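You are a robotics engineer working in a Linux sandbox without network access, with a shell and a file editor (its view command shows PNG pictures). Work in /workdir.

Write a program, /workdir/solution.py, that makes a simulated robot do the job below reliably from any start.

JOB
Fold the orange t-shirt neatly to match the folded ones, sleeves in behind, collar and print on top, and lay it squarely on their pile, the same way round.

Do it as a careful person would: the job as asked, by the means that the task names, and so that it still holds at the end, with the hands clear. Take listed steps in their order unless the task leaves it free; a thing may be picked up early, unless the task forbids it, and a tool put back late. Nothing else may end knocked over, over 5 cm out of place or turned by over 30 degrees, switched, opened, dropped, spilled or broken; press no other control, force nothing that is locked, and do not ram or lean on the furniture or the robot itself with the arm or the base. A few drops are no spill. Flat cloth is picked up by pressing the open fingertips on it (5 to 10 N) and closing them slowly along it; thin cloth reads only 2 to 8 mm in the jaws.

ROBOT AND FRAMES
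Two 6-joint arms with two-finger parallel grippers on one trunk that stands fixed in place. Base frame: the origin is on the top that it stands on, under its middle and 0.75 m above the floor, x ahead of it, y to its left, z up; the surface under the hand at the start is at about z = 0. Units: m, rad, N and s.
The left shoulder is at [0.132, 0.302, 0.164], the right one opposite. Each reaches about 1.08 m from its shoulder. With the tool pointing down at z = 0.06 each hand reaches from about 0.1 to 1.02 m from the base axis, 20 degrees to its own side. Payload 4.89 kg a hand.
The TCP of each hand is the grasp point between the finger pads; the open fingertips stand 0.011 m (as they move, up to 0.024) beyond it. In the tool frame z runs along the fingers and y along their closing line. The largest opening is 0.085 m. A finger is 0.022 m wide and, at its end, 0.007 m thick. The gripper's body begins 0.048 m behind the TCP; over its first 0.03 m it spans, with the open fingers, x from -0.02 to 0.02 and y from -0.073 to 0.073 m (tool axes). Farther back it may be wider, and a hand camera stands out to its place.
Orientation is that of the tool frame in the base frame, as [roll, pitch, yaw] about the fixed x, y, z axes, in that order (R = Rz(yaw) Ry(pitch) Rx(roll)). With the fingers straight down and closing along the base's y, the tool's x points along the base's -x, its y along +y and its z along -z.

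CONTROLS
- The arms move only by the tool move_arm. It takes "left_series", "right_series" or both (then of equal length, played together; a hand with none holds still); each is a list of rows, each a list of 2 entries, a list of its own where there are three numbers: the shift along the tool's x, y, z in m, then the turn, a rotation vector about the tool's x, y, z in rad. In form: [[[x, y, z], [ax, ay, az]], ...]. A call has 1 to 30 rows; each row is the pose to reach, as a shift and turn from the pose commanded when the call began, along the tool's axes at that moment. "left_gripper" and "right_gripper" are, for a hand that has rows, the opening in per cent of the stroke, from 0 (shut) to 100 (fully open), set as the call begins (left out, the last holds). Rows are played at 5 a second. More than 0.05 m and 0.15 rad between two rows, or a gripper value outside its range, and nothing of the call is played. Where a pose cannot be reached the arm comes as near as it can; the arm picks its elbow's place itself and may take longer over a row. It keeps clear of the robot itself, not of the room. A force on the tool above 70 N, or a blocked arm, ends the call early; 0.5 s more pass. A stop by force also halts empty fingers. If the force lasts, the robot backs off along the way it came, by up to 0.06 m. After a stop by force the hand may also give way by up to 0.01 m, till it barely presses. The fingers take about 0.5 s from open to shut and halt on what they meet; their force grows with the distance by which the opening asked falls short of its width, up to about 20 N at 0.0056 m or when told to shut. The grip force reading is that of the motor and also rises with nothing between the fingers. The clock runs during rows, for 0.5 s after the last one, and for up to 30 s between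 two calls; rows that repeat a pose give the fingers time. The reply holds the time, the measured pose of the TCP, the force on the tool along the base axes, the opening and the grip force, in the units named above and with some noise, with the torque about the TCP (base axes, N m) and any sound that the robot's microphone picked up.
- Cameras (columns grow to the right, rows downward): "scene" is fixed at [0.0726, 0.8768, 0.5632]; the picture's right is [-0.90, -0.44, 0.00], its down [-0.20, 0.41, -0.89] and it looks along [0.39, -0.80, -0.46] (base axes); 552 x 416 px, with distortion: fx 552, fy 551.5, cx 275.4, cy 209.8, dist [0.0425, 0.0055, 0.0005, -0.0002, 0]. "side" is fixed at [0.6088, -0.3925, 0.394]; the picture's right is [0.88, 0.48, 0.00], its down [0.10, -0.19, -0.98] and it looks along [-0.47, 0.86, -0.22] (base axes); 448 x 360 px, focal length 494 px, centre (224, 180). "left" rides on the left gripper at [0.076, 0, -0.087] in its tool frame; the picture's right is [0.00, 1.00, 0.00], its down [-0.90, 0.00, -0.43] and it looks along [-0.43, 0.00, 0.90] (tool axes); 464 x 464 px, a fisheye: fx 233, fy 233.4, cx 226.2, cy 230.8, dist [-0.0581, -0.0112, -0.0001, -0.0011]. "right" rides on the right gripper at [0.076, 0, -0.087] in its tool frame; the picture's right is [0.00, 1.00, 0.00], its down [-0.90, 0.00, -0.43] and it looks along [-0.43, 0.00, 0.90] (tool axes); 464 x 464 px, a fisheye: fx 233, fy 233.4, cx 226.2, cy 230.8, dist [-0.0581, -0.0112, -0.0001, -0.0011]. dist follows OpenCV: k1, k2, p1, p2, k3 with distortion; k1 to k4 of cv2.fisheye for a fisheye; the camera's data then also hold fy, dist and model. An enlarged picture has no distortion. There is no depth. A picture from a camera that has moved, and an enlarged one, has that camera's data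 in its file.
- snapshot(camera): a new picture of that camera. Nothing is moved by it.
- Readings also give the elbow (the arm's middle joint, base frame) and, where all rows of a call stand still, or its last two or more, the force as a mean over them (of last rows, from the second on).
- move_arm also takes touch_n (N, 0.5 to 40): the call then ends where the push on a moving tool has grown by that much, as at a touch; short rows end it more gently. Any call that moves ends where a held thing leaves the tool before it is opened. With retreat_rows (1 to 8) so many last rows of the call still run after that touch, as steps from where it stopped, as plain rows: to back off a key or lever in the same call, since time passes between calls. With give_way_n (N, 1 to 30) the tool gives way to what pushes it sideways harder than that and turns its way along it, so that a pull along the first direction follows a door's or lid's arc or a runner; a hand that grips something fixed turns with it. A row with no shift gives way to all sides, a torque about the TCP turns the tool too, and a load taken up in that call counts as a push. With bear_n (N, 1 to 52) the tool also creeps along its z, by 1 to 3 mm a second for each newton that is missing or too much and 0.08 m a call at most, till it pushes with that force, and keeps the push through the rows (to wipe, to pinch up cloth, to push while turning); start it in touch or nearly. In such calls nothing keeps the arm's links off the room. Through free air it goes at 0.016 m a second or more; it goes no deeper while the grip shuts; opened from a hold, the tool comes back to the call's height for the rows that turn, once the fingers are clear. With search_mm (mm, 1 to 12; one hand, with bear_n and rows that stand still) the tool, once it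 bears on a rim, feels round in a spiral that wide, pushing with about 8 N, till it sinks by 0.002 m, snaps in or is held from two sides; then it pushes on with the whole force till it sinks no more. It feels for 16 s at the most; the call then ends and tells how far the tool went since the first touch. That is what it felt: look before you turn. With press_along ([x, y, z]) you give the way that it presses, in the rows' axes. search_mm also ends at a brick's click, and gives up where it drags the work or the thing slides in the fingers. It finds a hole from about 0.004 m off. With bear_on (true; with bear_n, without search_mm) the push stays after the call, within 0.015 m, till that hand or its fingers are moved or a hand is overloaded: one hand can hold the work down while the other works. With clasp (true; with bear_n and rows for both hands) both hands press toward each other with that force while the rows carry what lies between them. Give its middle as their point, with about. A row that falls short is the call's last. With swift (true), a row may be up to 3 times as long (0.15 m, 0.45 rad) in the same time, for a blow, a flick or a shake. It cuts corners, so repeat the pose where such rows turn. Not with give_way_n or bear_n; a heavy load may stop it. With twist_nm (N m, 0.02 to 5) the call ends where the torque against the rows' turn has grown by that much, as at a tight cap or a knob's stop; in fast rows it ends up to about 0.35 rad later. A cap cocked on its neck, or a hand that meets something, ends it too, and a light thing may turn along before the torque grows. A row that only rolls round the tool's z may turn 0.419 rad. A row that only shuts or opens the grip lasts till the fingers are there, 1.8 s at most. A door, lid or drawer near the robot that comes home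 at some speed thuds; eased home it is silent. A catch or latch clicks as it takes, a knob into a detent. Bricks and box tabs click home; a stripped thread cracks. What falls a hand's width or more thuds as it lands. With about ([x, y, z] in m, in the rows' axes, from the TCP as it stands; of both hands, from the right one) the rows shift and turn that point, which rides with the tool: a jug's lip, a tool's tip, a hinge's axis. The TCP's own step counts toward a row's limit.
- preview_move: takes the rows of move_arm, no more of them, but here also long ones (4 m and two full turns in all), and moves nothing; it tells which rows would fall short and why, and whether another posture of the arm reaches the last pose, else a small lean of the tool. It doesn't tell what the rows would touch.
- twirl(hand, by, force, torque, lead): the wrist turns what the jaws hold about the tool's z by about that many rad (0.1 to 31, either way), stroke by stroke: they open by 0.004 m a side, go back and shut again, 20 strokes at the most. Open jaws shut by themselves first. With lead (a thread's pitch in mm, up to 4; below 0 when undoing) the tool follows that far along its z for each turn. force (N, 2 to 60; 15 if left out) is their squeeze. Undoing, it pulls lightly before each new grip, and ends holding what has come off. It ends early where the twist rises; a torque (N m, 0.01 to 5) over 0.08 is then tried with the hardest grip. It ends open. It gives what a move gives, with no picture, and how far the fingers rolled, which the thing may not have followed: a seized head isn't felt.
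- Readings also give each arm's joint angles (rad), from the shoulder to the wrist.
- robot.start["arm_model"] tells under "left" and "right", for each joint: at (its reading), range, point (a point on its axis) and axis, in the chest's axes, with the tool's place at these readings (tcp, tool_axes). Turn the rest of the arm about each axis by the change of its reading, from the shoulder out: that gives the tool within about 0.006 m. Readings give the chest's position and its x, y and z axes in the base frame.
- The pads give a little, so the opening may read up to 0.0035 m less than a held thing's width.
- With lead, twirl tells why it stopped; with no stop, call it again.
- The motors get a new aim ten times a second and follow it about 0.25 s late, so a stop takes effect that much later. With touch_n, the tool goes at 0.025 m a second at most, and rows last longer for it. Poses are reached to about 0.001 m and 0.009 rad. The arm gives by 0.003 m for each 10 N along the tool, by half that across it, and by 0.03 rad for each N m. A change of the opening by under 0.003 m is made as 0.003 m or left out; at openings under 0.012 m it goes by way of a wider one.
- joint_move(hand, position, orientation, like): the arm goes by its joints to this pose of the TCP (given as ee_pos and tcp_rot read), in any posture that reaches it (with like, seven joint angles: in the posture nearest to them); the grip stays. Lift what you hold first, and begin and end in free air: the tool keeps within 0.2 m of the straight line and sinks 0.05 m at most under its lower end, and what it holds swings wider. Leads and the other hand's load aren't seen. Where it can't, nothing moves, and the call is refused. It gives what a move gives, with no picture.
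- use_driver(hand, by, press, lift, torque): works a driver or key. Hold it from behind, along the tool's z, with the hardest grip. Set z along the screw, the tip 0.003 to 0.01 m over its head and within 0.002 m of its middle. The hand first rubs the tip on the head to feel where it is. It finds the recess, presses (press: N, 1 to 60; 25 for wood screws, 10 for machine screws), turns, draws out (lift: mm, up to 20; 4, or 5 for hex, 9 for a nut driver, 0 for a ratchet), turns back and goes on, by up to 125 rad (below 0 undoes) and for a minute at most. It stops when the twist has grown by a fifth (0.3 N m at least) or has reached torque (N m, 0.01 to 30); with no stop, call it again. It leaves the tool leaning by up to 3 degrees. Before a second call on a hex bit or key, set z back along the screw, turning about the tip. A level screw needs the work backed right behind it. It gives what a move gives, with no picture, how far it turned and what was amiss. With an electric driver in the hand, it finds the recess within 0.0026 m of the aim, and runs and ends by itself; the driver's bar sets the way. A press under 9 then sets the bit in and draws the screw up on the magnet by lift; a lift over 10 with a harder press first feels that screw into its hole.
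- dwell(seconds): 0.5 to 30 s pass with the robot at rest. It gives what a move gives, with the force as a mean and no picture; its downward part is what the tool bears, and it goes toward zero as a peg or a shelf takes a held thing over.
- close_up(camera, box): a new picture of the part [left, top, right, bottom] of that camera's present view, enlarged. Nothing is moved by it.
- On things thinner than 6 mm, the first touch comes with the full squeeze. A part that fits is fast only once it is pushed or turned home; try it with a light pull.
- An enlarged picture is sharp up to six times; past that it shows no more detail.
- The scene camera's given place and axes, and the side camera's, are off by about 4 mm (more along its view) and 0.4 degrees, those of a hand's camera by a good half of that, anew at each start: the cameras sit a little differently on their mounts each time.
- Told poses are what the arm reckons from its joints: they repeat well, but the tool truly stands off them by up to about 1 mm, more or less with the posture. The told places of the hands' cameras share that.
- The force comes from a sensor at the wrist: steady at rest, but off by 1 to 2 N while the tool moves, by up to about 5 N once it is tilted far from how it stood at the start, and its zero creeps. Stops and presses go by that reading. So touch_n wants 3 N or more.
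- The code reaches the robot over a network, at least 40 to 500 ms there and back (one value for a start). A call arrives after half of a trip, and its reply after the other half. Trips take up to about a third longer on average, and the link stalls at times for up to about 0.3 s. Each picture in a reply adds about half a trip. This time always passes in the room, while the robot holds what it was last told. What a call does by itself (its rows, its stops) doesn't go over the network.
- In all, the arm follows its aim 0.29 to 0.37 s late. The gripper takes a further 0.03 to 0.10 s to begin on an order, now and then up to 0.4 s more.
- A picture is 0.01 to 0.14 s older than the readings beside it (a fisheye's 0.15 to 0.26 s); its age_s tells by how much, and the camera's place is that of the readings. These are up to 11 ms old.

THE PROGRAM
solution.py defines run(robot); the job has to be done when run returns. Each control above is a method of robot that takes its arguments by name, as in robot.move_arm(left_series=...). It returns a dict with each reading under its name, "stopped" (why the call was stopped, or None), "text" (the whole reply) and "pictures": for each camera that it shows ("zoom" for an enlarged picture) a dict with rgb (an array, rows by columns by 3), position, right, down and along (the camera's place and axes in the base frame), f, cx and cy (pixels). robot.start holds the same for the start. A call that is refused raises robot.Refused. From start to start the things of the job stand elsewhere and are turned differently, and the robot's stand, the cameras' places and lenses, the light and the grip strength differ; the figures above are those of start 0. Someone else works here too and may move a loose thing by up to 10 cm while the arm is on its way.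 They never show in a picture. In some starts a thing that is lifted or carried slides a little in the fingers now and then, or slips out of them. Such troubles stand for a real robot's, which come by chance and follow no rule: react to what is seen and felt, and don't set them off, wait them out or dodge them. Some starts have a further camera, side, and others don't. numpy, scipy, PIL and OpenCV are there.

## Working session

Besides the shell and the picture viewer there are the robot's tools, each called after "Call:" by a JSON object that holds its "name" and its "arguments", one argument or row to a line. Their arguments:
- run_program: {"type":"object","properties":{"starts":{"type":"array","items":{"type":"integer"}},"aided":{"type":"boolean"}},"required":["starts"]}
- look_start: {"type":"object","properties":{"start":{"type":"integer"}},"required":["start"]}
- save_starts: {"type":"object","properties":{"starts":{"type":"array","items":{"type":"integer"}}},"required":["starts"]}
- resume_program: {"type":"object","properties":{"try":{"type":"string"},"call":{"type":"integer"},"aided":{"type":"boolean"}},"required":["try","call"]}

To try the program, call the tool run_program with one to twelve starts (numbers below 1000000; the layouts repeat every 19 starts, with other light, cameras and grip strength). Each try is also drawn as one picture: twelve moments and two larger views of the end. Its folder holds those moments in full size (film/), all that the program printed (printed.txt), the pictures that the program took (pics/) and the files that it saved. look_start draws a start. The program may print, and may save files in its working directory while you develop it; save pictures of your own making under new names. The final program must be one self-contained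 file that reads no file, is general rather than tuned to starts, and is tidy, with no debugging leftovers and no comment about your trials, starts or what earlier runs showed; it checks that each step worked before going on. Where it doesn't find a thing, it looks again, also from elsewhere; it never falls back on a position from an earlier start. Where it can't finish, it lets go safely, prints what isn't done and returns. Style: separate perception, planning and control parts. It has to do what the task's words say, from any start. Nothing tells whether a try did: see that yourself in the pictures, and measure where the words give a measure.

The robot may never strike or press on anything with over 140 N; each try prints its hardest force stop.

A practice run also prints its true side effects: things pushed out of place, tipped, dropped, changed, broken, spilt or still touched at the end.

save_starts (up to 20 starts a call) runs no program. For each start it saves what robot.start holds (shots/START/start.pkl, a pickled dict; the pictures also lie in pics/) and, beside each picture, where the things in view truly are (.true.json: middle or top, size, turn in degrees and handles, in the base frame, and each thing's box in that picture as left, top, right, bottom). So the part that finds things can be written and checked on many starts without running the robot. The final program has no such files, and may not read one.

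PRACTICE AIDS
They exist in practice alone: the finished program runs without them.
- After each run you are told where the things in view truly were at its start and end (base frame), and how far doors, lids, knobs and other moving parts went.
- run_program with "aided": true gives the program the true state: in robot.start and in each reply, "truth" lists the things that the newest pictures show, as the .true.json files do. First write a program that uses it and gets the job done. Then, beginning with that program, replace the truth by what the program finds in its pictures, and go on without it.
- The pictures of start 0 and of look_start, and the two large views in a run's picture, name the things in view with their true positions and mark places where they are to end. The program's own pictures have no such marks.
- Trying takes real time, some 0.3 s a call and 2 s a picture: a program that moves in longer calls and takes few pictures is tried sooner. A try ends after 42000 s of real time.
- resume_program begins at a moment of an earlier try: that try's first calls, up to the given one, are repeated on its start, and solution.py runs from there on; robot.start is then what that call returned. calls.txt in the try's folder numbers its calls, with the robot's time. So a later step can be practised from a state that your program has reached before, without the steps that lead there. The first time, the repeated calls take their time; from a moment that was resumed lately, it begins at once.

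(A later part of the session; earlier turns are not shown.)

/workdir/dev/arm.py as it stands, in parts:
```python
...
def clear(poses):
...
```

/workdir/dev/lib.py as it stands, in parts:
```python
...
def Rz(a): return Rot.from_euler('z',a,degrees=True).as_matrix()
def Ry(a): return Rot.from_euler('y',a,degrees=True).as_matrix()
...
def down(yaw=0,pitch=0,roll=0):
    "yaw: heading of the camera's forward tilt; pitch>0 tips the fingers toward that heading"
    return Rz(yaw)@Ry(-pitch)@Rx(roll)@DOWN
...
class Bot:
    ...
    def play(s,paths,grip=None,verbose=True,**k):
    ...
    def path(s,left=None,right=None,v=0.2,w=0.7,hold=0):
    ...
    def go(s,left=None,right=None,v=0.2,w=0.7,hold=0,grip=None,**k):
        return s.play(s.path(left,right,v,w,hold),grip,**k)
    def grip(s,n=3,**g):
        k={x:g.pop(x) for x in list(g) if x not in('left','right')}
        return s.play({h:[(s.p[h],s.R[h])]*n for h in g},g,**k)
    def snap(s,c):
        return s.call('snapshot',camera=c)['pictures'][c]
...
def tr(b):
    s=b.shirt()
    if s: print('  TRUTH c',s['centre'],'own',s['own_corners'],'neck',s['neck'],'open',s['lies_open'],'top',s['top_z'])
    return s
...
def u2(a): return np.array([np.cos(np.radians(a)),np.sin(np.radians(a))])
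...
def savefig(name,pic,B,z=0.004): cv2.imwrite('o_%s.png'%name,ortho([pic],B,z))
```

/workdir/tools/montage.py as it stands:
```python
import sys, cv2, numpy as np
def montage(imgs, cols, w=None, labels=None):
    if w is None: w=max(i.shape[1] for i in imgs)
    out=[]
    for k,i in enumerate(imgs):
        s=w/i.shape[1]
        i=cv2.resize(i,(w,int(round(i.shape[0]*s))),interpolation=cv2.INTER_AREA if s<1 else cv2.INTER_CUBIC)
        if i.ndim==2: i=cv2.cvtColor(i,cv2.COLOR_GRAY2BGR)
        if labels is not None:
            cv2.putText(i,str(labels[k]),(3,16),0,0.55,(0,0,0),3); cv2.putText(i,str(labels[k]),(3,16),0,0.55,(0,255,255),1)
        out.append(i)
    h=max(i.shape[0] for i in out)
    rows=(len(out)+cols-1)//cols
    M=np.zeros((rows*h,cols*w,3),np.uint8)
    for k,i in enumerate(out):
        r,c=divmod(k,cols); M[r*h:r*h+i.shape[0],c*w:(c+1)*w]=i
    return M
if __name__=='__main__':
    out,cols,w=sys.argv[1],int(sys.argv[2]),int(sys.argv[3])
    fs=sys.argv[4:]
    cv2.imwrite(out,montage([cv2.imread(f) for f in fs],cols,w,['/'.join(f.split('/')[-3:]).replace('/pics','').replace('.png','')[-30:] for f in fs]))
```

View /workdir/viz/a.png

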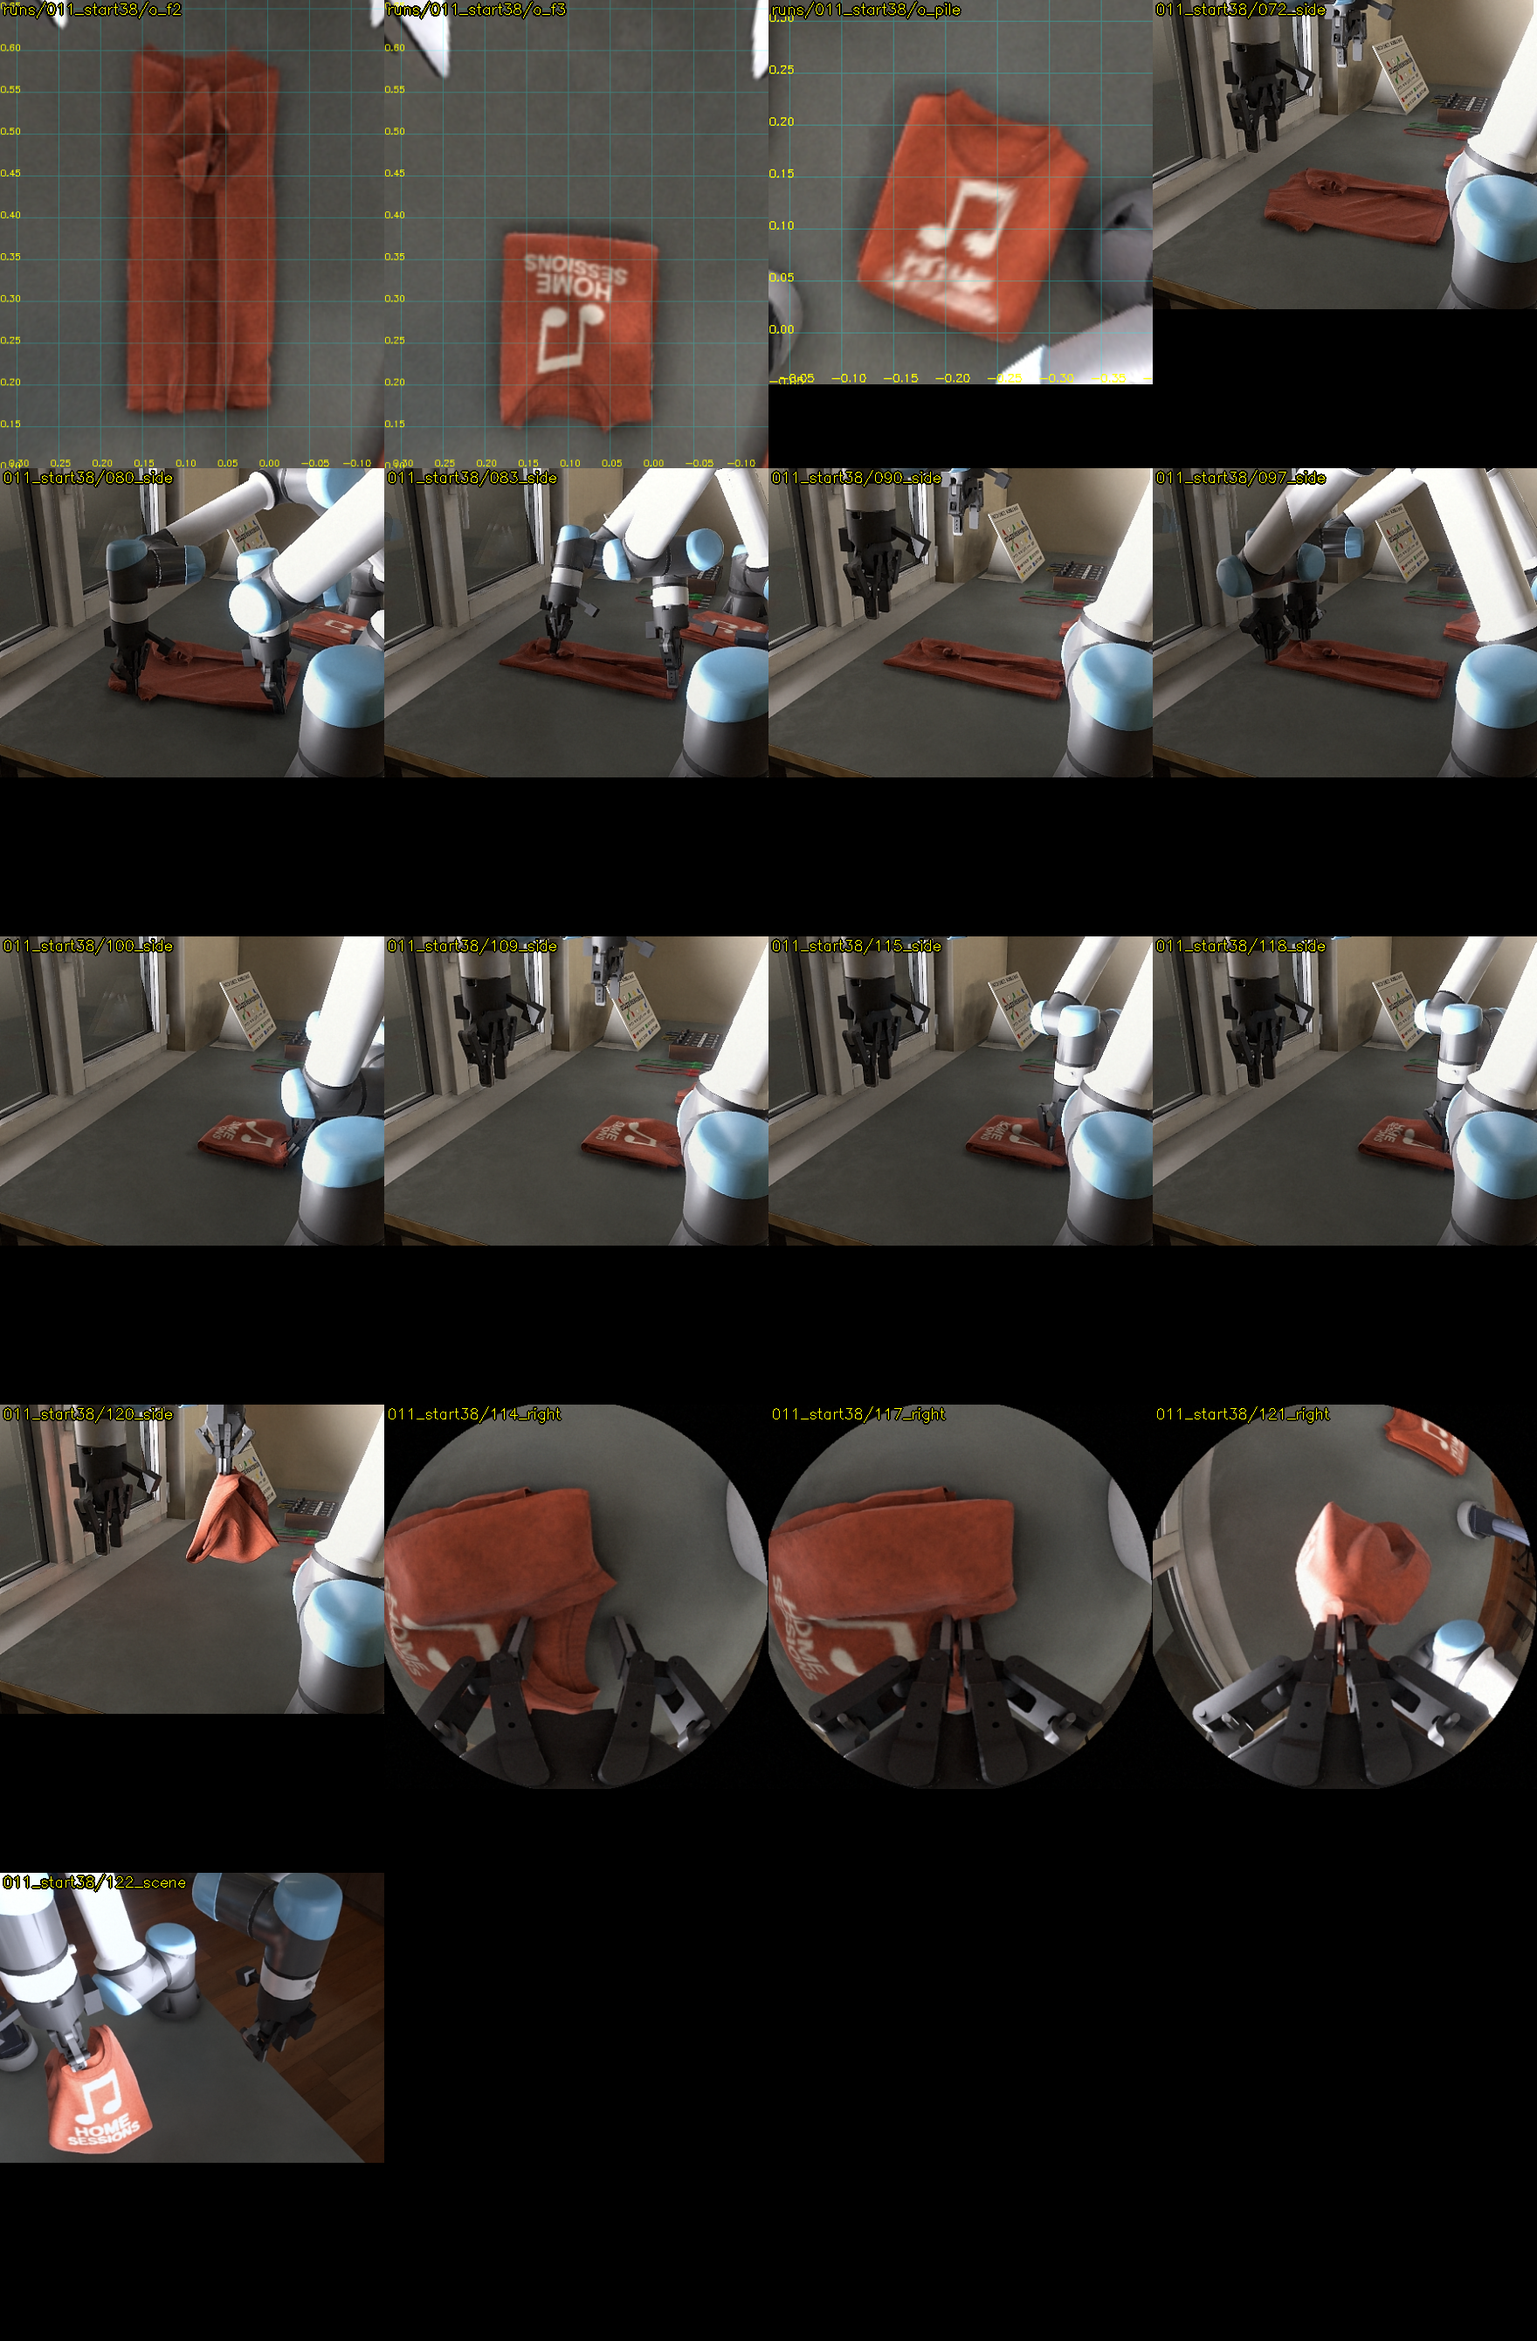

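```bash
cd /workdir; tail -8 runs/011_start38/calls.txt; cat > solution.py <<'E'
import sys
sys.path.insert(0,'/workdir/dev')
from lib import *
from arm import clear
def plan():
    pc,pa=np.array([0.114,-0.225]),-20.5; u=u2(pa); f=pc-0.109*u; L=0.2
    def Rt(t): return Rz(pa)@Ry(t)@Rz(-pa)@down(pa-90)
    W=[((*(f+0.01*u),0.30),Rt(0))]
    for t in np.linspace(5,85,12):
        a=np.radians(t); W.append(((*(f+u*L*np.sin(a)),0.06+0.2*np.cos(a)),Rt(t*0.5)))
    return W,u
@logged
def run(robot):
    b=Bot(robot); print(b.last['right_joint angles']); W,u=plan()
    b.go(right=[((0.28,-0.06,0.34),down(0)),((0.12,-0.16,0.33),down(-80)),W[0]],v=0.2,w=0.7,hold=2); print(b.last['right_joint angles'])
    b.snap('right'); b.snap('side'); b.snap('scene'); b.go(left=[((0.4,0.1,0.25),down(60,-35))],v=0.24); b.snap('left')
    b.go(right=W[1:6],v=0.2); b.snap('left'); b.go(right=W[6:],v=0.2); b.snap('left'); b.snap('right'); tr(b)
    b.grip(n=1,right=40)
    b.go(right=[b.p['right']+[*(0.04*u),0.02],((0.3,-0.2,0.2),down(-90)),((0.27,-0.17,0.33),down(0))],v=0.24)
    b.grip(n=1,right=100); p=b.snap('right'); PB=(-0.05,0.32,-0.4,-0.03,0.001); savefig('pile',p,PB,0.06); b.snap('left'); tr(b)
if __name__=='__main__':
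    for w in plan()[0]: print(np.round(w[0],3),clear({'right':w}),w[1][:,2])
E
python3 solution.py
```

```text
91 124.2 s snapshot
92 125.7 s move_arm
93 125.7 s snapshot
94 125.8 s snapshot
95 129.1 s move_arm
96 129.1 s snapshot
97 129.2 s snapshot
98 129.3 s snapshot
[ 0.021 -0.19   0.3  ] (np.float64(0.07840522239903155), 'cam', 'pole', 'right') [ 0.  0. -1.]
[ 0.028 -0.193  0.259] (np.float64(0.08647763238581208), 'cam', 'pole', 'right') [-0.04085707  0.01527583 -0.99904822]
[ 0.052 -0.202  0.255] (np.float64(0.09680928886256099), 'fing', 'shoulder', 'right') [-0.10012569  0.03743546 -0.9942703 ]
[ 0.075 -0.21   0.248] (np.float64(0.07390839852583975), 'fing', 'shoulder', 'right') [-0.15899114  0.05944435 -0.98548881]
[ 0.096 -0.218  0.238] (np.float64(0.05536226384511765), 'fing', 'shoulder', 'right') [-0.21721639  0.08121388 -0.9727391 ]
[ 0.117 -0.226  0.226] (np.float64(0.04191186327620659), 'fing', 'shoulder', 'right') [-0.27456698  0.10265639 -0.95607251]
[ 0.136 -0.233  0.21 ] (np.float64(0.03349099038232281), 'fing', 'shoulder', 'right') [-0.33081199  0.12368554 -0.93555615]
[ 0.153 -0.239  0.192] (np.float64(0.02998090492940983), 'fing', 'shoulder', 'right') [-0.38572494  0.14421664 -0.91127264]
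[ 0.167 -0.245  0.172] (np.float64(0.031242162949113556), 'fing', 'shoulder', 'right') [-0.43908471  0.16416705 -0.88331976]
[ 0.179 -0.249  0.15 ] (np.float64(0.03685207928871141), 'fing', 'shoulder', 'right') [-0.49067644  0.1834564  -0.85181006]
[ 0.188 -0.253  0.127] (np.float64(0.04606590177001156), 'fing', 'shoulder', 'right') [-0.54029239  0.20200705 -0.81687042]
[ 0.195 -0.255  0.103] (np.float64(0.05258570877035748), 'grip', 'shoulder', 'right') [-0.58773277  0.21974428 -0.77864154]
[ 0.199 -0.257  0.077] (np.float64(0.05834118949205305), 'grip', 'shoulder', 'right') [-0.63280656  0.23659668 -0.73727734]
```

Call:
{"name": "resume_program", "arguments": {
  "try": "011_start38",
  "call": 98,
  "aided": true
}}

```text
start 38: the program ran to its end; ended at 151 s after 16 calls; force stops 0; side effects: none; picture: runs/012_start38/film.png
truly, at the start (base frame, m): orange t-shirt middle [0.285, 0.34, 0.034], its own corners (two of the hem, then the upper outer ends) [[0.365, 0.335, 0.001], [0.293, 0.332, 0.001], [0.243, 0.441, 0.001], [0.331, 0.273, 0.001]], the middle of its top edge [0.206, 0.361, 0.01], 18% lying open; window handle middle [0.779, 0.006, 0.377], turned to 0.0 degrees (shut 0.0, open 90.0)
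truly, at the end (base frame, m): orange t-shirt middle [0.108, -0.212, 0.065], its own corners (two of the hem, then the upper outer ends) [[0.19, -0.197, 0.059], [0.183, -0.268, 0.072], [0.077, -0.261, 0.044], [0.118, -0.163, 0.047]], the middle of its top edge [0.184, -0.262, 0.054], 21% lying open; folded orange t-shirt middle [0.115, -0.224, 0.031], turned -111.0 degrees; folded orange t-shirt middle [0.121, -0.223, 0.01], turned -112.0 degrees; window handle middle [0.779, 0.006, 0.377], turned to 0.0 degrees (shut 0.0, open 90.0); red plug middle [0.212, -0.441, 0.007], turned 90.0 degrees; red patch lead middle [0.341, -0.462, 0.003]
truly, parts that move: window handle turns from 0 (shut) to 90 (open) degrees: 0 at the start, 0 to 0 on the way, 0 at the end; synthesizer tune knob turns from 0 (shut) to 270 (open) degrees: 135 at the start, 135 to 135 on the way, 135 at the end
311 s real
```

```bash
cd /workdir; d=runs/012_start38; cut -c1-260 $d/log.txt; python3 tools/montage.py viz/a.png 4 400 $d/o_*.png $(ls $d/pics/*.png | tail -10)
```

```text
Mon Dec 28 07:57:38 2026
[0.813, 0.178, 0.0, 1.403, 1.578, 1.564, -0.721]
#1 t=135.4 (94s) r [0.0202, -0.1893, 0.3] o=0.0028 F=[0.3, 0.0, -0.2] 
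[1.129, -0.763, 0.0, 2.152, 1.388, 1.569, 3.06]
#5 t=139.0 (45s) l [0.4016, 0.0997, 0.2505] o=0.0344 F=[-0.6, -0.5, 1.0] 
#7 t=141.2 (38s) r [0.1165, -0.2255, 0.226] o=0.0028 F=[0.3, 0.6, 0.7] 
#9 t=143.3 (52s) r [0.1981, -0.2562, 0.0777] o=0.0024 F=[1.2, 1.0, 2.5] 
  TRUTH c [0.109, -0.213, 0.065] own [[0.19, -0.198, 0.058], [0.18, -0.27, 0.064], [0.078, -0.261, 0.044], [0.118, -0.163, 0.047]] neck [0.183, -0.264, 0.05] open 0.2 top 0.101
#12 t=144.6 (22s) r [0.1979, -0.2563, 0.0775] o=0.0344 F=[1.4, 1.1, 1.6] 
#13 t=149.0 (35s) r [0.2696, -0.17, 0.3302] o=0.0344 F=[0.0, -0.4, 0.0] 
#14 t=150.3 (3s) r [0.2696, -0.1701, 0.3301] o=0.0848 F=[0.2, -0.4, 0.4] 
  TRUTH c [0.108, -0.212, 0.065] own [[0.19, -0.197, 0.059], [0.183, -0.268, 0.072], [0.077, -0.261, 0.044], [0.118, -0.163, 0.047]] neck [0.184, -0.262, 0.054] open 0.21 top 0.101
```

View /workdir/viz/a.png

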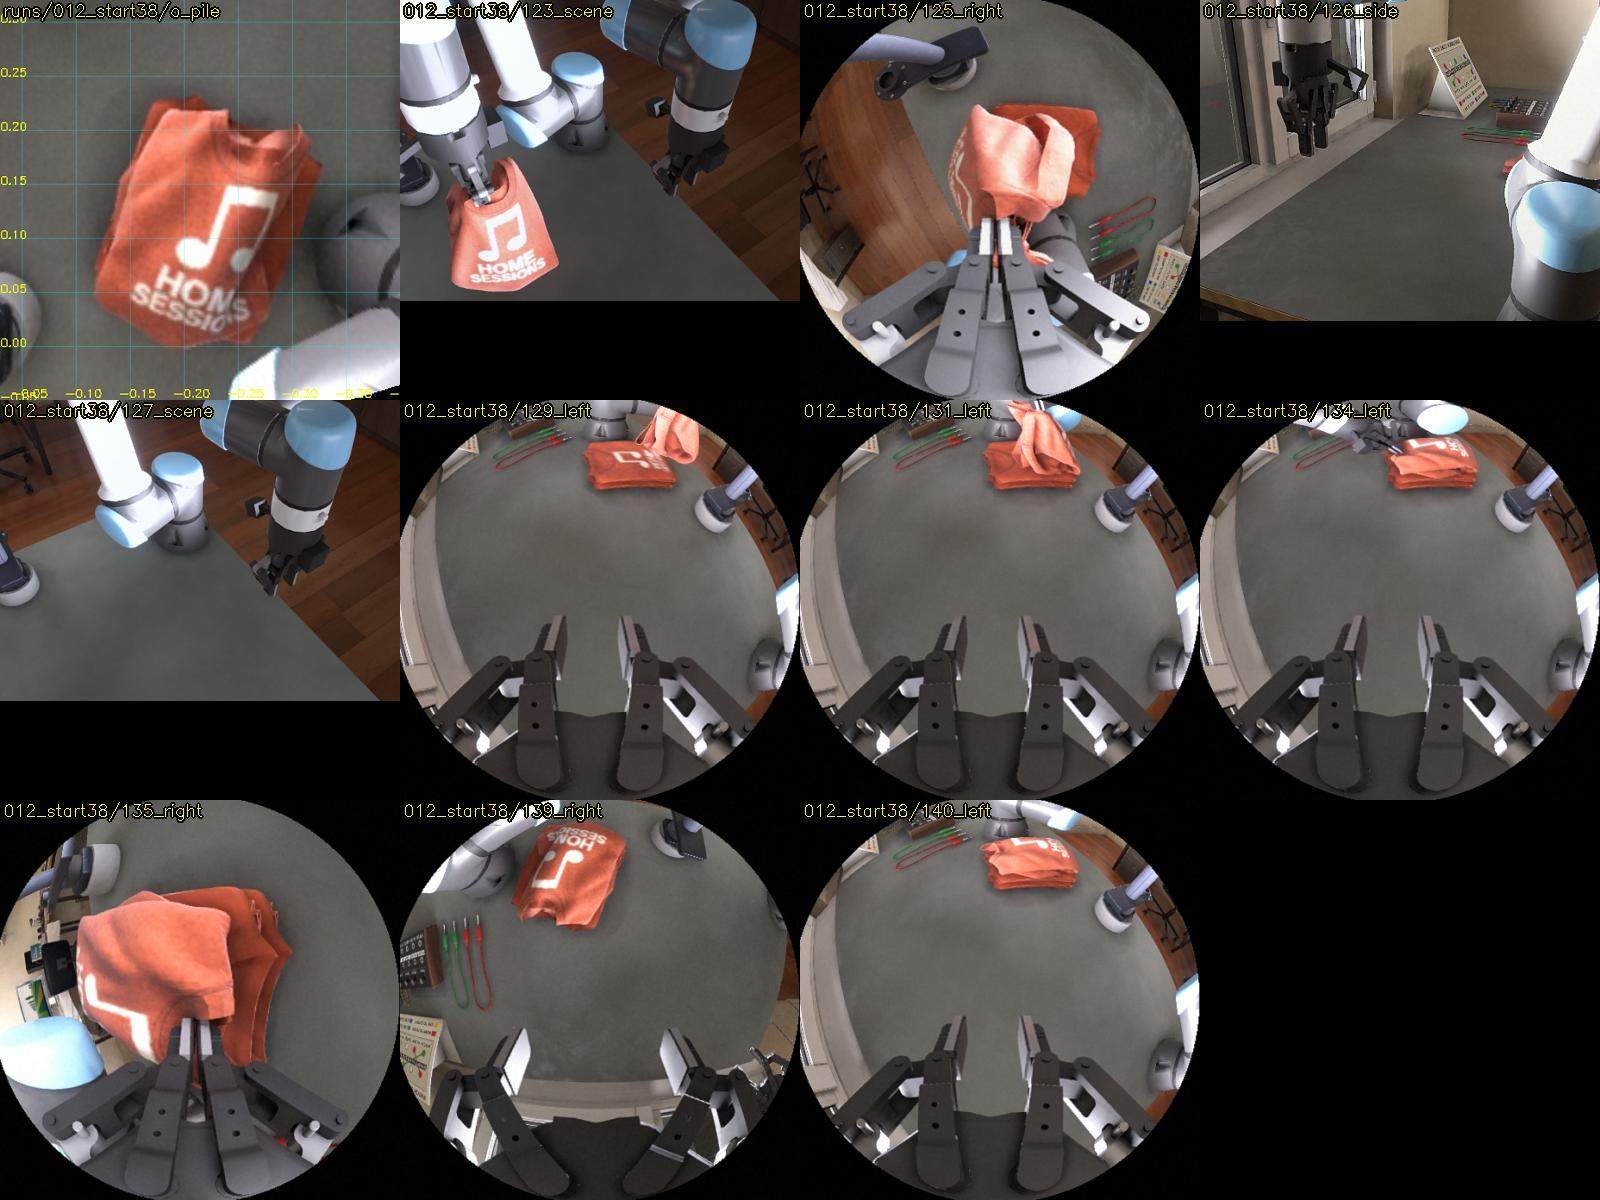

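```bash
cd /workdir; sed -n 80,90p runs/011_start38/calls.txt; cat > solution.py <<'E'
import sys
sys.path.insert(0,'/workdir/dev')
from lib import *
from arm import clear
def plan():
    pc,pa=np.array([0.114,-0.225]),-20.5; u=u2(pa); f=pc-0.112*u+0.018*u
    def Rt(t): return Rz(pa)@Ry(-t)@Rz(-pa)@down(pa+90)
    W=[((*(f+u*d),z),Rt(t)) for d,z,t in ((0.27,0.29,0),(0.25,0.265,0),(0.18,0.225,0),(0.12,0.18,0),(0.06,0.13,5),(0.02,0.10,15),(0,0.085,20))]
    return W,u
@logged
def run(robot):
    b=Bot(robot); W,u=plan()
    g=np.array([0.373-0.008,0.084]); Rg=down(-92)
    b.go(right=[((*g,0.15),Rg)],left=[((0.62,0.3,0.2),down(40,-40))],v=0.24,w=0.74,grip={'right':70})
    b.go(right=[(*g,0.05)],v=0.24); b.go(right=[(*g,0.015)],v=0.05,touch_n=6); b.snap('right'); b.snap('side')
    b.play({'right':[(b.p['right'],Rg)]},{'right':0},bear_n=6); b.snap('right'); b.snap('side')
    b.go(right=[(g[0],g[1],0.10)],v=0.2); b.snap('side'); b.snap('left')
    b.go(right=[(g[0]-0.04,g[1],0.18),(g[0]-0.08,g[1],0.32)],v=0.2,hold=2); b.snap('side'); b.snap('left'); b.snap('scene'); tr(b)
    b.go(right=[((0.38,-0.1,0.32),down(-10)),W[0]],left=[((0.55,0.2,0.25),down(50,-40)),((0.4,0.1,0.25),down(60,-45))],v=0.2,w=0.7)
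    b.go(right=W[1:4],v=0.15); b.snap('left'); b.go(right=W[4:],v=0.15); b.snap('left'); b.snap('right'); tr(b)
    b.grip(n=1,right=50)
    b.go(right=[b.p['right']+[*(-0.02*u),0.04],((0.02,-0.17,0.25),down(70)),((0.27,-0.17,0.33),down(0))],v=0.24)
    b.grip(n=1,right=100); p=b.snap('right'); PB=(-0.05,0.32,-0.4,-0.03,0.001); savefig('pile',p,PB,0.06); b.snap('left'); tr(b)
if __name__=='__main__':
    for w in plan()[0]: print(np.round(w[0],3),clear({'right':w}),w[1][:,2])
E
python3 solution.py
```

```text
80 108.6 s snapshot
81 109.9 s move_arm
82 112.6 s move_arm
83 116.4 s move_arm
84 117.7 s move_arm
85 117.7 s snapshot
86 117.9 s snapshot
87 120.8 s move_arm
88 122.0 s move_arm
89 124.0 s move_arm
90 124.1 s snapshot
[ 0.279 -0.287  0.29 ] (np.float64(0.1721964121941145), 'fing', 'shoulder', 'right') [ 0.  0. -1.]
[ 0.26  -0.28   0.265] (np.float64(0.1480272702301876), 'fing', 'shoulder', 'right') [ 0.  0. -1.]
[ 0.195 -0.255  0.225] (np.float64(0.09622671683458378), 'fing', 'shoulder', 'right') [ 0.  0. -1.]
[ 0.138 -0.234  0.18 ] (np.float64(0.060292004902822605), 'cam', 'base', 'right') [ 0.  0. -1.]
[ 0.082 -0.213  0.13 ] (np.float64(0.03148545347810913), 'cam', 'shoulder', 'right') [ 0.08163636 -0.03052258 -0.9961947 ]
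[ 0.045 -0.199  0.1  ] (np.float64(0.054081421551239184), 'cam', 'shoulder', 'right') [ 0.2424286  -0.09064034 -0.96592583]
[ 0.026 -0.192  0.085] (np.float64(0.0746656452170616), 'cam', 'shoulder', 'right') [ 0.32036076 -0.11977798 -0.93969262]
```

Call:
{"name": "resume_program", "arguments": {
  "try": "011_start38",
  "call": 86,
  "aided": true
}}

```text
start 38: the program ran to its end; ended at 146 s after 26 calls; force stops 0; side effects: none; picture: runs/013_start38/film.png
truly, at the start (base frame, m): orange t-shirt middle [0.285, 0.34, 0.034], its own corners (two of the hem, then the upper outer ends) [[0.365, 0.335, 0.001], [0.293, 0.332, 0.001], [0.243, 0.441, 0.001], [0.331, 0.273, 0.001]], the middle of its top edge [0.206, 0.361, 0.01], 18% lying open; window handle middle [0.779, 0.006, 0.377], turned to 0.0 degrees (shut 0.0, open 90.0)
truly, at the end (base frame, m): orange t-shirt middle [0.121, -0.228, 0.056], its own corners (two of the hem, then the upper outer ends) [[0.236, -0.265, 0.043], [0.181, -0.263, 0.06], [0.049, -0.291, 0.043], [0.248, -0.169, 0.007]], the middle of its top edge [0.196, -0.276, 0.055], 26% lying open; folded orange t-shirt middle [0.115, -0.224, 0.031], turned -111.0 degrees; folded orange t-shirt middle [0.121, -0.223, 0.01], turned -112.0 degrees; window handle middle [0.779, 0.006, 0.377], turned to 0.0 degrees (shut 0.0, open 90.0); red plug middle [0.212, -0.441, 0.007], turned 90.0 degrees; red patch lead middle [0.341, -0.462, 0.003]
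truly, parts that move: window handle turns from 0 (shut) to 90 (open) degrees: 0 at the start, 0 to 0 on the way, 0 at the end; synthesizer tune knob turns from 0 (shut) to 270 (open) degrees: 135 at the start, 135 to 135 on the way, 135 at the end
468 s real
```

```bash
cd /workdir; d=runs/013_start38; cut -c1-200 $d/log.txt; python3 tools/montage.py viz/a.png 4 400 $d/o_*.png $(ls $d/pics/*.png | tail -14)
```

```text
Mon Dec 28 08:11:46 2026
#1 t=120.8 (6s) l [0.6199, 0.2999, 0.1998] o=0.0344 F=[-0.8, -0.5, 2.1] r [0.3649, 0.0841, 0.1501] o=0.0592 F=[-0.1, 0.1, 0.2] 
#2 t=122.0 (8s) r [0.365, 0.0835, 0.0498] o=0.0592 F=[-0.1, -0.3, 0.6] 
#3 t=124.1 (39s) r [0.3651, 0.0845, 0.0259] o=0.0596 F=[-0.3, -0.8, 3.9] stopped in row 4 (right hand): the force on the tool changed by as much as was asked; the commanded pose now lies on the row's 
#6 t=125.8 (40s) r [0.3647, 0.0843, 0.0291] o=0.0068 F=[-2.0, 0.3, 11.4] 
#9 t=127.1 (26s) r [0.364, 0.0834, 0.0964] o=0.0060 F=[0.2, -0.2, 0.0] 
#12 t=129.7 (47s) r [0.2832, 0.0847, 0.3158] o=0.0060 F=[0.0, -0.4, -0.4] 
  TRUTH c [0.285, 0.089, 0.197] own [[0.32, 0.086, 0.06], [0.278, 0.11, 0.123], [0.317, 0.158, 0.247], [0.311, 0.011, 0.079]] neck [0.252, 0.113, 0.112] open 0.12 top 0.317
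#16 t=135.9 (107s) l [0.3996, 0.1011, 0.2509] o=0.0344 F=[0.1, -0.6, 1.5] r [0.278, -0.2865, 0.2868] o=0.0040 F=[0.0, 0.0, -0.1] 
#17 t=138.1 (48s) r [0.1376, -0.2344, 0.1766] o=0.0040 F=[0.3, -0.4, 0.1] 
#19 t=140.1 (51s) r [0.0257, -0.1928, 0.0808] o=0.0040 F=[0.9, -0.6, 0.1] 
  TRUTH c [0.12, -0.227, 0.057] own [[0.235, -0.265, 0.043], [0.179, -0.262, 0.062], [0.049, -0.291, 0.043], [0.248, -0.169, 0.007]] neck [0.195, -0.275, 0.057] open 0.26 top 0.094
#22 t=141.5 (26s) r [0.0258, -0.1929, 0.0808] o=0.0428 F=[0.2, -0.4, 0.1] 
#23 t=144.8 (25s) r [0.2694, -0.1695, 0.3263] o=0.0428 F=[0.0, -0.3, 0.5] 
#24 t=146.1 (3s) r [0.2691, -0.1695, 0.3263] o=0.0848 F=[-0.2, -0.4, 0.4] 
  TRUTH c [0.121, -0.228, 0.056] own [[0.236, -0.265, 0.043], [0.181, -0.263, 0.06], [0.049, -0.291, 0.043], [0.248, -0.169, 0.007]] neck [0.196, -0.276, 0.055] open 0.26 top 0.092
```

View /workdir/viz/a.png

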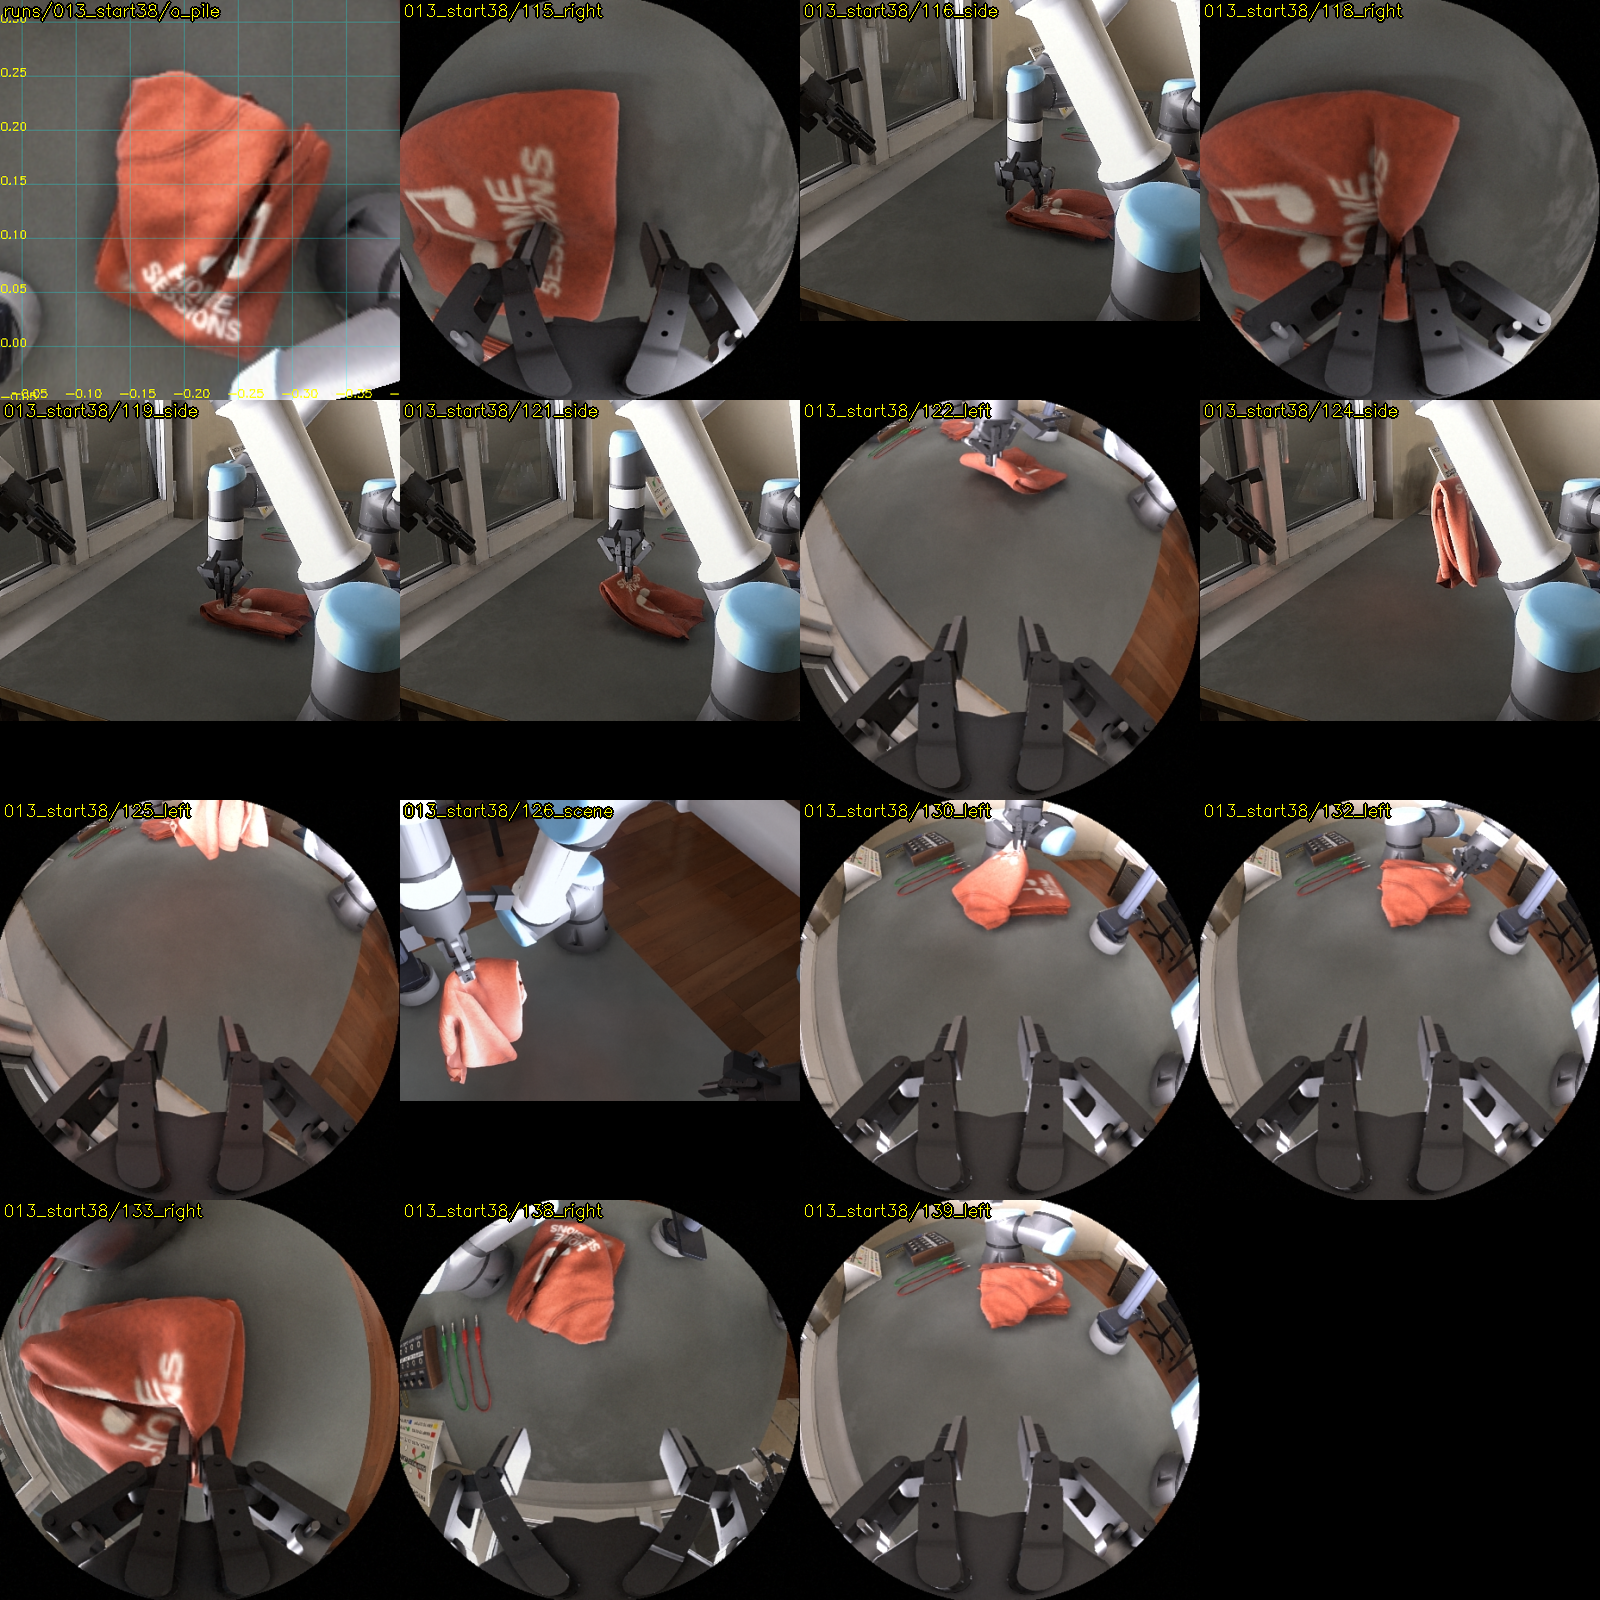

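```bash
cd /workdir; sed -n 90,96p runs/013_start38/calls.txt; cat > solution.py <<'E'
import sys
sys.path.insert(0,'/workdir/dev')
from lib import *
from arm import clear
def plan():
    pc,pa=np.array([0.114,-0.225]),-20.5; u=u2(pa); L=0.195
    f=pc-0.112*u+0.02*u; end=f+L*u
    T=np.array([0.365-L,0.088]); h=-2.; out=[]
    def seg(l,turn):
        nonlocal T,h
        n=int(np.ceil((abs(l)+abs(np.radians(turn))*L*0.8)/0.036))
        for i in range(n):
            h+=turn/n/2; T=T+u2(h)*l/n; h+=turn/n/2; out.append((T+L*u2(h),h))
    seg(0.08,-28); seg(0.26,0); seg(0.14*np.radians(170.5),-170.5)
    n1=len(out); p=out[-1][0]; n=int(np.linalg.norm(p-f)/0.028)
    for i in range(1,n+1): out.append((p+(f-p)*i/n,h))
    W=[]
    for i,(p,h) in enumerate(out):
        d=(p-f)@u if i>n1-4 else 1
        z=np.interp(d,[0,0.04,0.12,0.24,0.33],[0.085,0.105,0.12,0.115,0.075]); z=min(z,0.03+0.02*(i+1))
        W.append((np.array([*p,z]),down(h-90)))
    return W,u,n1
@logged
def run(robot):
    b=Bot(robot); W,u,n1=plan()
    W=[(p,R) for p,R in W]
    b.play({'right':W[:5]}); b.snap('side')
    b.play({'right':W[5:12]}); b.snap('side')
    b.play({'right':W[12:n1]}); b.snap('right'); tr(b); print(b.last['right_joint angles'])
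    b.go(left=[((0.4,0.1,0.25),down(60,-45))],v=0.24); b.snap('left')
    b.play({'right':W[n1:-5]}); b.snap('left');  b.play({'right':W[-5:]}); b.snap('left'); b.snap('right'); tr(b)
    b.grip(n=1,right=50)
    b.go(right=[b.p['right']+[*(-0.01*u),0.04],(0.02,-0.17,0.25),(0.27,-0.17,0.33)],v=0.24)
    b.go(right=[((0.2,-0.2,0.33),down(-90))],v=0.24)
    b.grip(n=1,right=100); p=b.snap('right'); PB=(-0.05,0.32,-0.4,-0.03,0.001); savefig('pile',p,PB,0.06); b.snap('left'); tr(b)
if __name__=='__main__':
    for w in plan()[0][::2]: print(np.round(w[0],3),clear({'right':w}),np.degrees(np.arctan2(-w[1][1,0],-w[1][0,0])).round())
E
python3 solution.py
```

```text
90 124.1 s snapshot
91 124.2 s snapshot
92 125.8 s move_arm
93 125.9 s snapshot
94 126.0 s snapshot
95 127.1 s move_arm
96 127.1 s snapshot
[0.379 0.061 0.05 ] (np.float64(0.1261122151756634), 'elbow', 'pole', 'right') -98.0
[0.402 0.017 0.075] (np.float64(0.14568533895457117), 'elbow', 'pole', 'right') -109.0
[ 0.415 -0.031  0.075] (np.float64(0.159091745106447), 'elbow', 'pole', 'right') -120.0
[ 0.471 -0.064  0.075] (np.float64(0.16744042046582422), 'elbow', 'pole', 'right') -120.0
[ 0.528 -0.096  0.075] (np.float64(0.18364747917337507), 'elbow', 'pole', 'right') -120.0
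[ 0.584 -0.129  0.075] (np.float64(0.2051378785381611), 'upper', 'pole', 'right') -120.0
[ 0.64  -0.161  0.075] (np.float64(0.20652848950047198), 'upper', 'foot', 'right') -120.0
[ 0.639 -0.218  0.075] (np.float64(0.20619828206461538), 'upper', 'foot', 'right') -134.0
[ 0.625 -0.273  0.075] (np.float64(0.2074874858709816), 'upper', 'foot', 'right') -147.0
[ 0.597 -0.324  0.075] (np.float64(0.21037168942482448), 'upper', 'foot', 'right') -161.0
[ 0.559 -0.366  0.075] (np.float64(0.2147364592647384), 'upper', 'foot', 'right') -175.0
[ 0.512 -0.398  0.075] (np.float64(0.2042881739101387), 'w2', 'upper', 'right') 172.0
[ 0.459 -0.418  0.075] (np.float64(0.16901652351019028), 'w2', 'upper', 'right') 158.0
[ 0.402 -0.425  0.075] (np.float64(0.12935330288570954), 'w2', 'upper', 'right') 145.0
[ 0.346 -0.419  0.075] (np.float64(0.08976819238939465), 'w2', 'upper', 'right') 131.0
[ 0.292 -0.399  0.075] (np.float64(0.048956362400795456), 'w1', 'base', 'right') 117.0
[ 0.245 -0.367  0.075] (np.float64(0.02626330393378501), 'w1', 'base', 'right') 104.0
[ 0.206 -0.325  0.075] (np.float64(-0.00504610797346336), 'grip', 'shoulder', 'right') 90.0
[ 0.179 -0.275  0.118] (np.float64(0.015155654106020516), 'grip', 'shoulder', 'right') 76.0
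[ 0.141 -0.237  0.12 ] (np.float64(0.023170923292508028), 'cam', 'shoulder', 'right') 70.0
[ 0.085 -0.215  0.109] (np.float64(0.012852013931600376), 'cam', 'shoulder', 'right') 70.0
[ 0.028 -0.193  0.085] (np.float64(0.027042046230757538), 'cam', 'shoulder', 'right') 70.0
```

```bash
cd /workdir; python3 - <<'E'
s=open('solution.py').read()
s=s.replace("seg(0.08,-28); seg(0.26,0); seg(0.14*np.radians(170.5),-170.5)","seg(0.08,-33); seg(0.318,0); seg(0.108*np.radians(165.5),-165.5)").replace("down(h-90)","down(h+90)")
s=s.replace("    W=[(p,R) for p,R in W]\n","""    g=np.array([0.373-0.008,0.084]); Rg=down(88)
    b.go(right=[((*g,0.15),Rg),(*g,0.04)],v=0.24,w=0.74,grip={'right':60})
    b.go(right=[(*g,0.015)],v=0.05,touch_n=6)
    b.play({'right':[(b.p['right'],Rg)]},{'right':0},bear_n=6)
""").replace("left=[((0.4,0.1,0.25),down(60,-45))]","left=[((0.4,0.1,0.25),down(70,-40))]")
open('solution.py','w').write(s)
E
python3 solution.py
```

```text
[0.379 0.057 0.05 ] (np.float64(0.12735565206238267), 'elbow', 'pole', 'right') 81.0
[0.398 0.006 0.075] (np.float64(0.14948128002589625), 'elbow', 'pole', 'right') 68.0
[ 0.405 -0.049  0.075] (np.float64(0.1649228412925697), 'elbow', 'pole', 'right') 55.0
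[ 0.462 -0.089  0.075] (np.float64(0.17233806056354603), 'elbow', 'pole', 'right') 55.0
[ 0.52  -0.13   0.075] (np.float64(0.1886408985518914), 'elbow', 'pole', 'right') 55.0
[ 0.578 -0.17   0.075] (np.float64(0.20661567363717837), 'upper', 'foot', 'right') 55.0
[ 0.636 -0.211  0.075] (np.float64(0.20614802376229385), 'upper', 'foot', 'right') 55.0
[ 0.66  -0.26   0.075] (np.float64(0.20705752858527737), 'upper', 'foot', 'right') 47.0
[ 0.639 -0.315  0.075] (np.float64(0.20958350456312036), 'upper', 'foot', 'right') 32.0
[ 0.605 -0.362  0.075] (np.float64(0.21357076609553027), 'upper', 'foot', 'right') 17.0
[ 0.559 -0.398  0.075] (np.float64(0.21873634312977275), 'upper', 'foot', 'right') 2.0
[ 0.506 -0.422  0.075] (np.float64(0.20007179057373486), 'w2', 'upper', 'right') -13.0
[ 0.448 -0.431  0.075] (np.float64(0.16184902703007073), 'w2', 'upper', 'right') -28.0
[ 0.39  -0.424  0.075] (np.float64(0.12082772122122087), 'w2', 'upper', 'right') -43.0
[ 0.336 -0.403  0.075] (np.float64(0.08232627914916113), 'w1', 'base', 'right') -58.0
[ 0.289 -0.369  0.075] (np.float64(0.04999465179379822), 'w1', 'base', 'right') -73.0
[ 0.252 -0.323  0.075] (np.float64(0.03773107514946719), 'w1', 'base', 'right') -88.0
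[ 0.229 -0.27   0.116] (np.float64(0.06551650672868736), 'grip', 'shoulder', 'right') -103.0
[ 0.195 -0.234  0.118] (np.float64(0.07507384684389679), 'grip', 'shoulder', 'right') -110.0
[ 0.139 -0.22   0.119] (np.float64(0.06102193486118149), 'grip', 'shoulder', 'right') -110.0
[ 0.084 -0.207  0.108] (np.float64(0.06648953866447321), 'grip', 'shoulder', 'right') -110.0
[ 0.028 -0.193  0.085] (np.float64(0.05505158660208026), 'w1', 'base', 'right') -110.0
```

Call:
{"name": "resume_program", "arguments": {
  "try": "011_start38",
  "call": 86,
  "aided": true
}}

```text
start 38: the program ran to its end; ended at 146 s after 22 calls; force stops 0; side effects: none; picture: runs/014_start38/film.png
truly, at the start (base frame, m): orange t-shirt middle [0.285, 0.34, 0.034], its own corners (two of the hem, then the upper outer ends) [[0.365, 0.335, 0.001], [0.293, 0.332, 0.001], [0.243, 0.441, 0.001], [0.331, 0.273, 0.001]], the middle of its top edge [0.206, 0.361, 0.01], 18% lying open; window handle middle [0.779, 0.006, 0.377], turned to 0.0 degrees (shut 0.0, open 90.0)
truly, at the end (base frame, m): orange t-shirt middle [0.107, -0.214, 0.055], its own corners (two of the hem, then the upper outer ends) [[0.196, -0.211, 0.059], [0.198, -0.242, 0.052], [0.055, -0.287, 0.045], [0.154, -0.185, 0.058]], the middle of its top edge [0.203, -0.267, 0.051], 25% lying open; folded orange t-shirt middle [0.114, -0.224, 0.031], turned -111.0 degrees; folded orange t-shirt middle [0.121, -0.223, 0.01], turned -112.0 degrees; red plug middle [0.212, -0.441, 0.007], turned 90.0 degrees; window handle middle [0.779, 0.006, 0.377], turned to 0.0 degrees (shut 0.0, open 90.0); red plug middle [0.212, -0.483, 0.007], turned 90.0 degrees; red patch lead middle [0.341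, -0.462, 0.003]
truly, parts that move: window handle turns from 0 (shut) to 90 (open) degrees: 0 at the start, 0 to 0 on the way, 0 at the end; synthesizer tune knob turns from 0 (shut) to 270 (open) degrees: 135 at the start, 135 to 135 on the way, 135 at the end
569 s real
```

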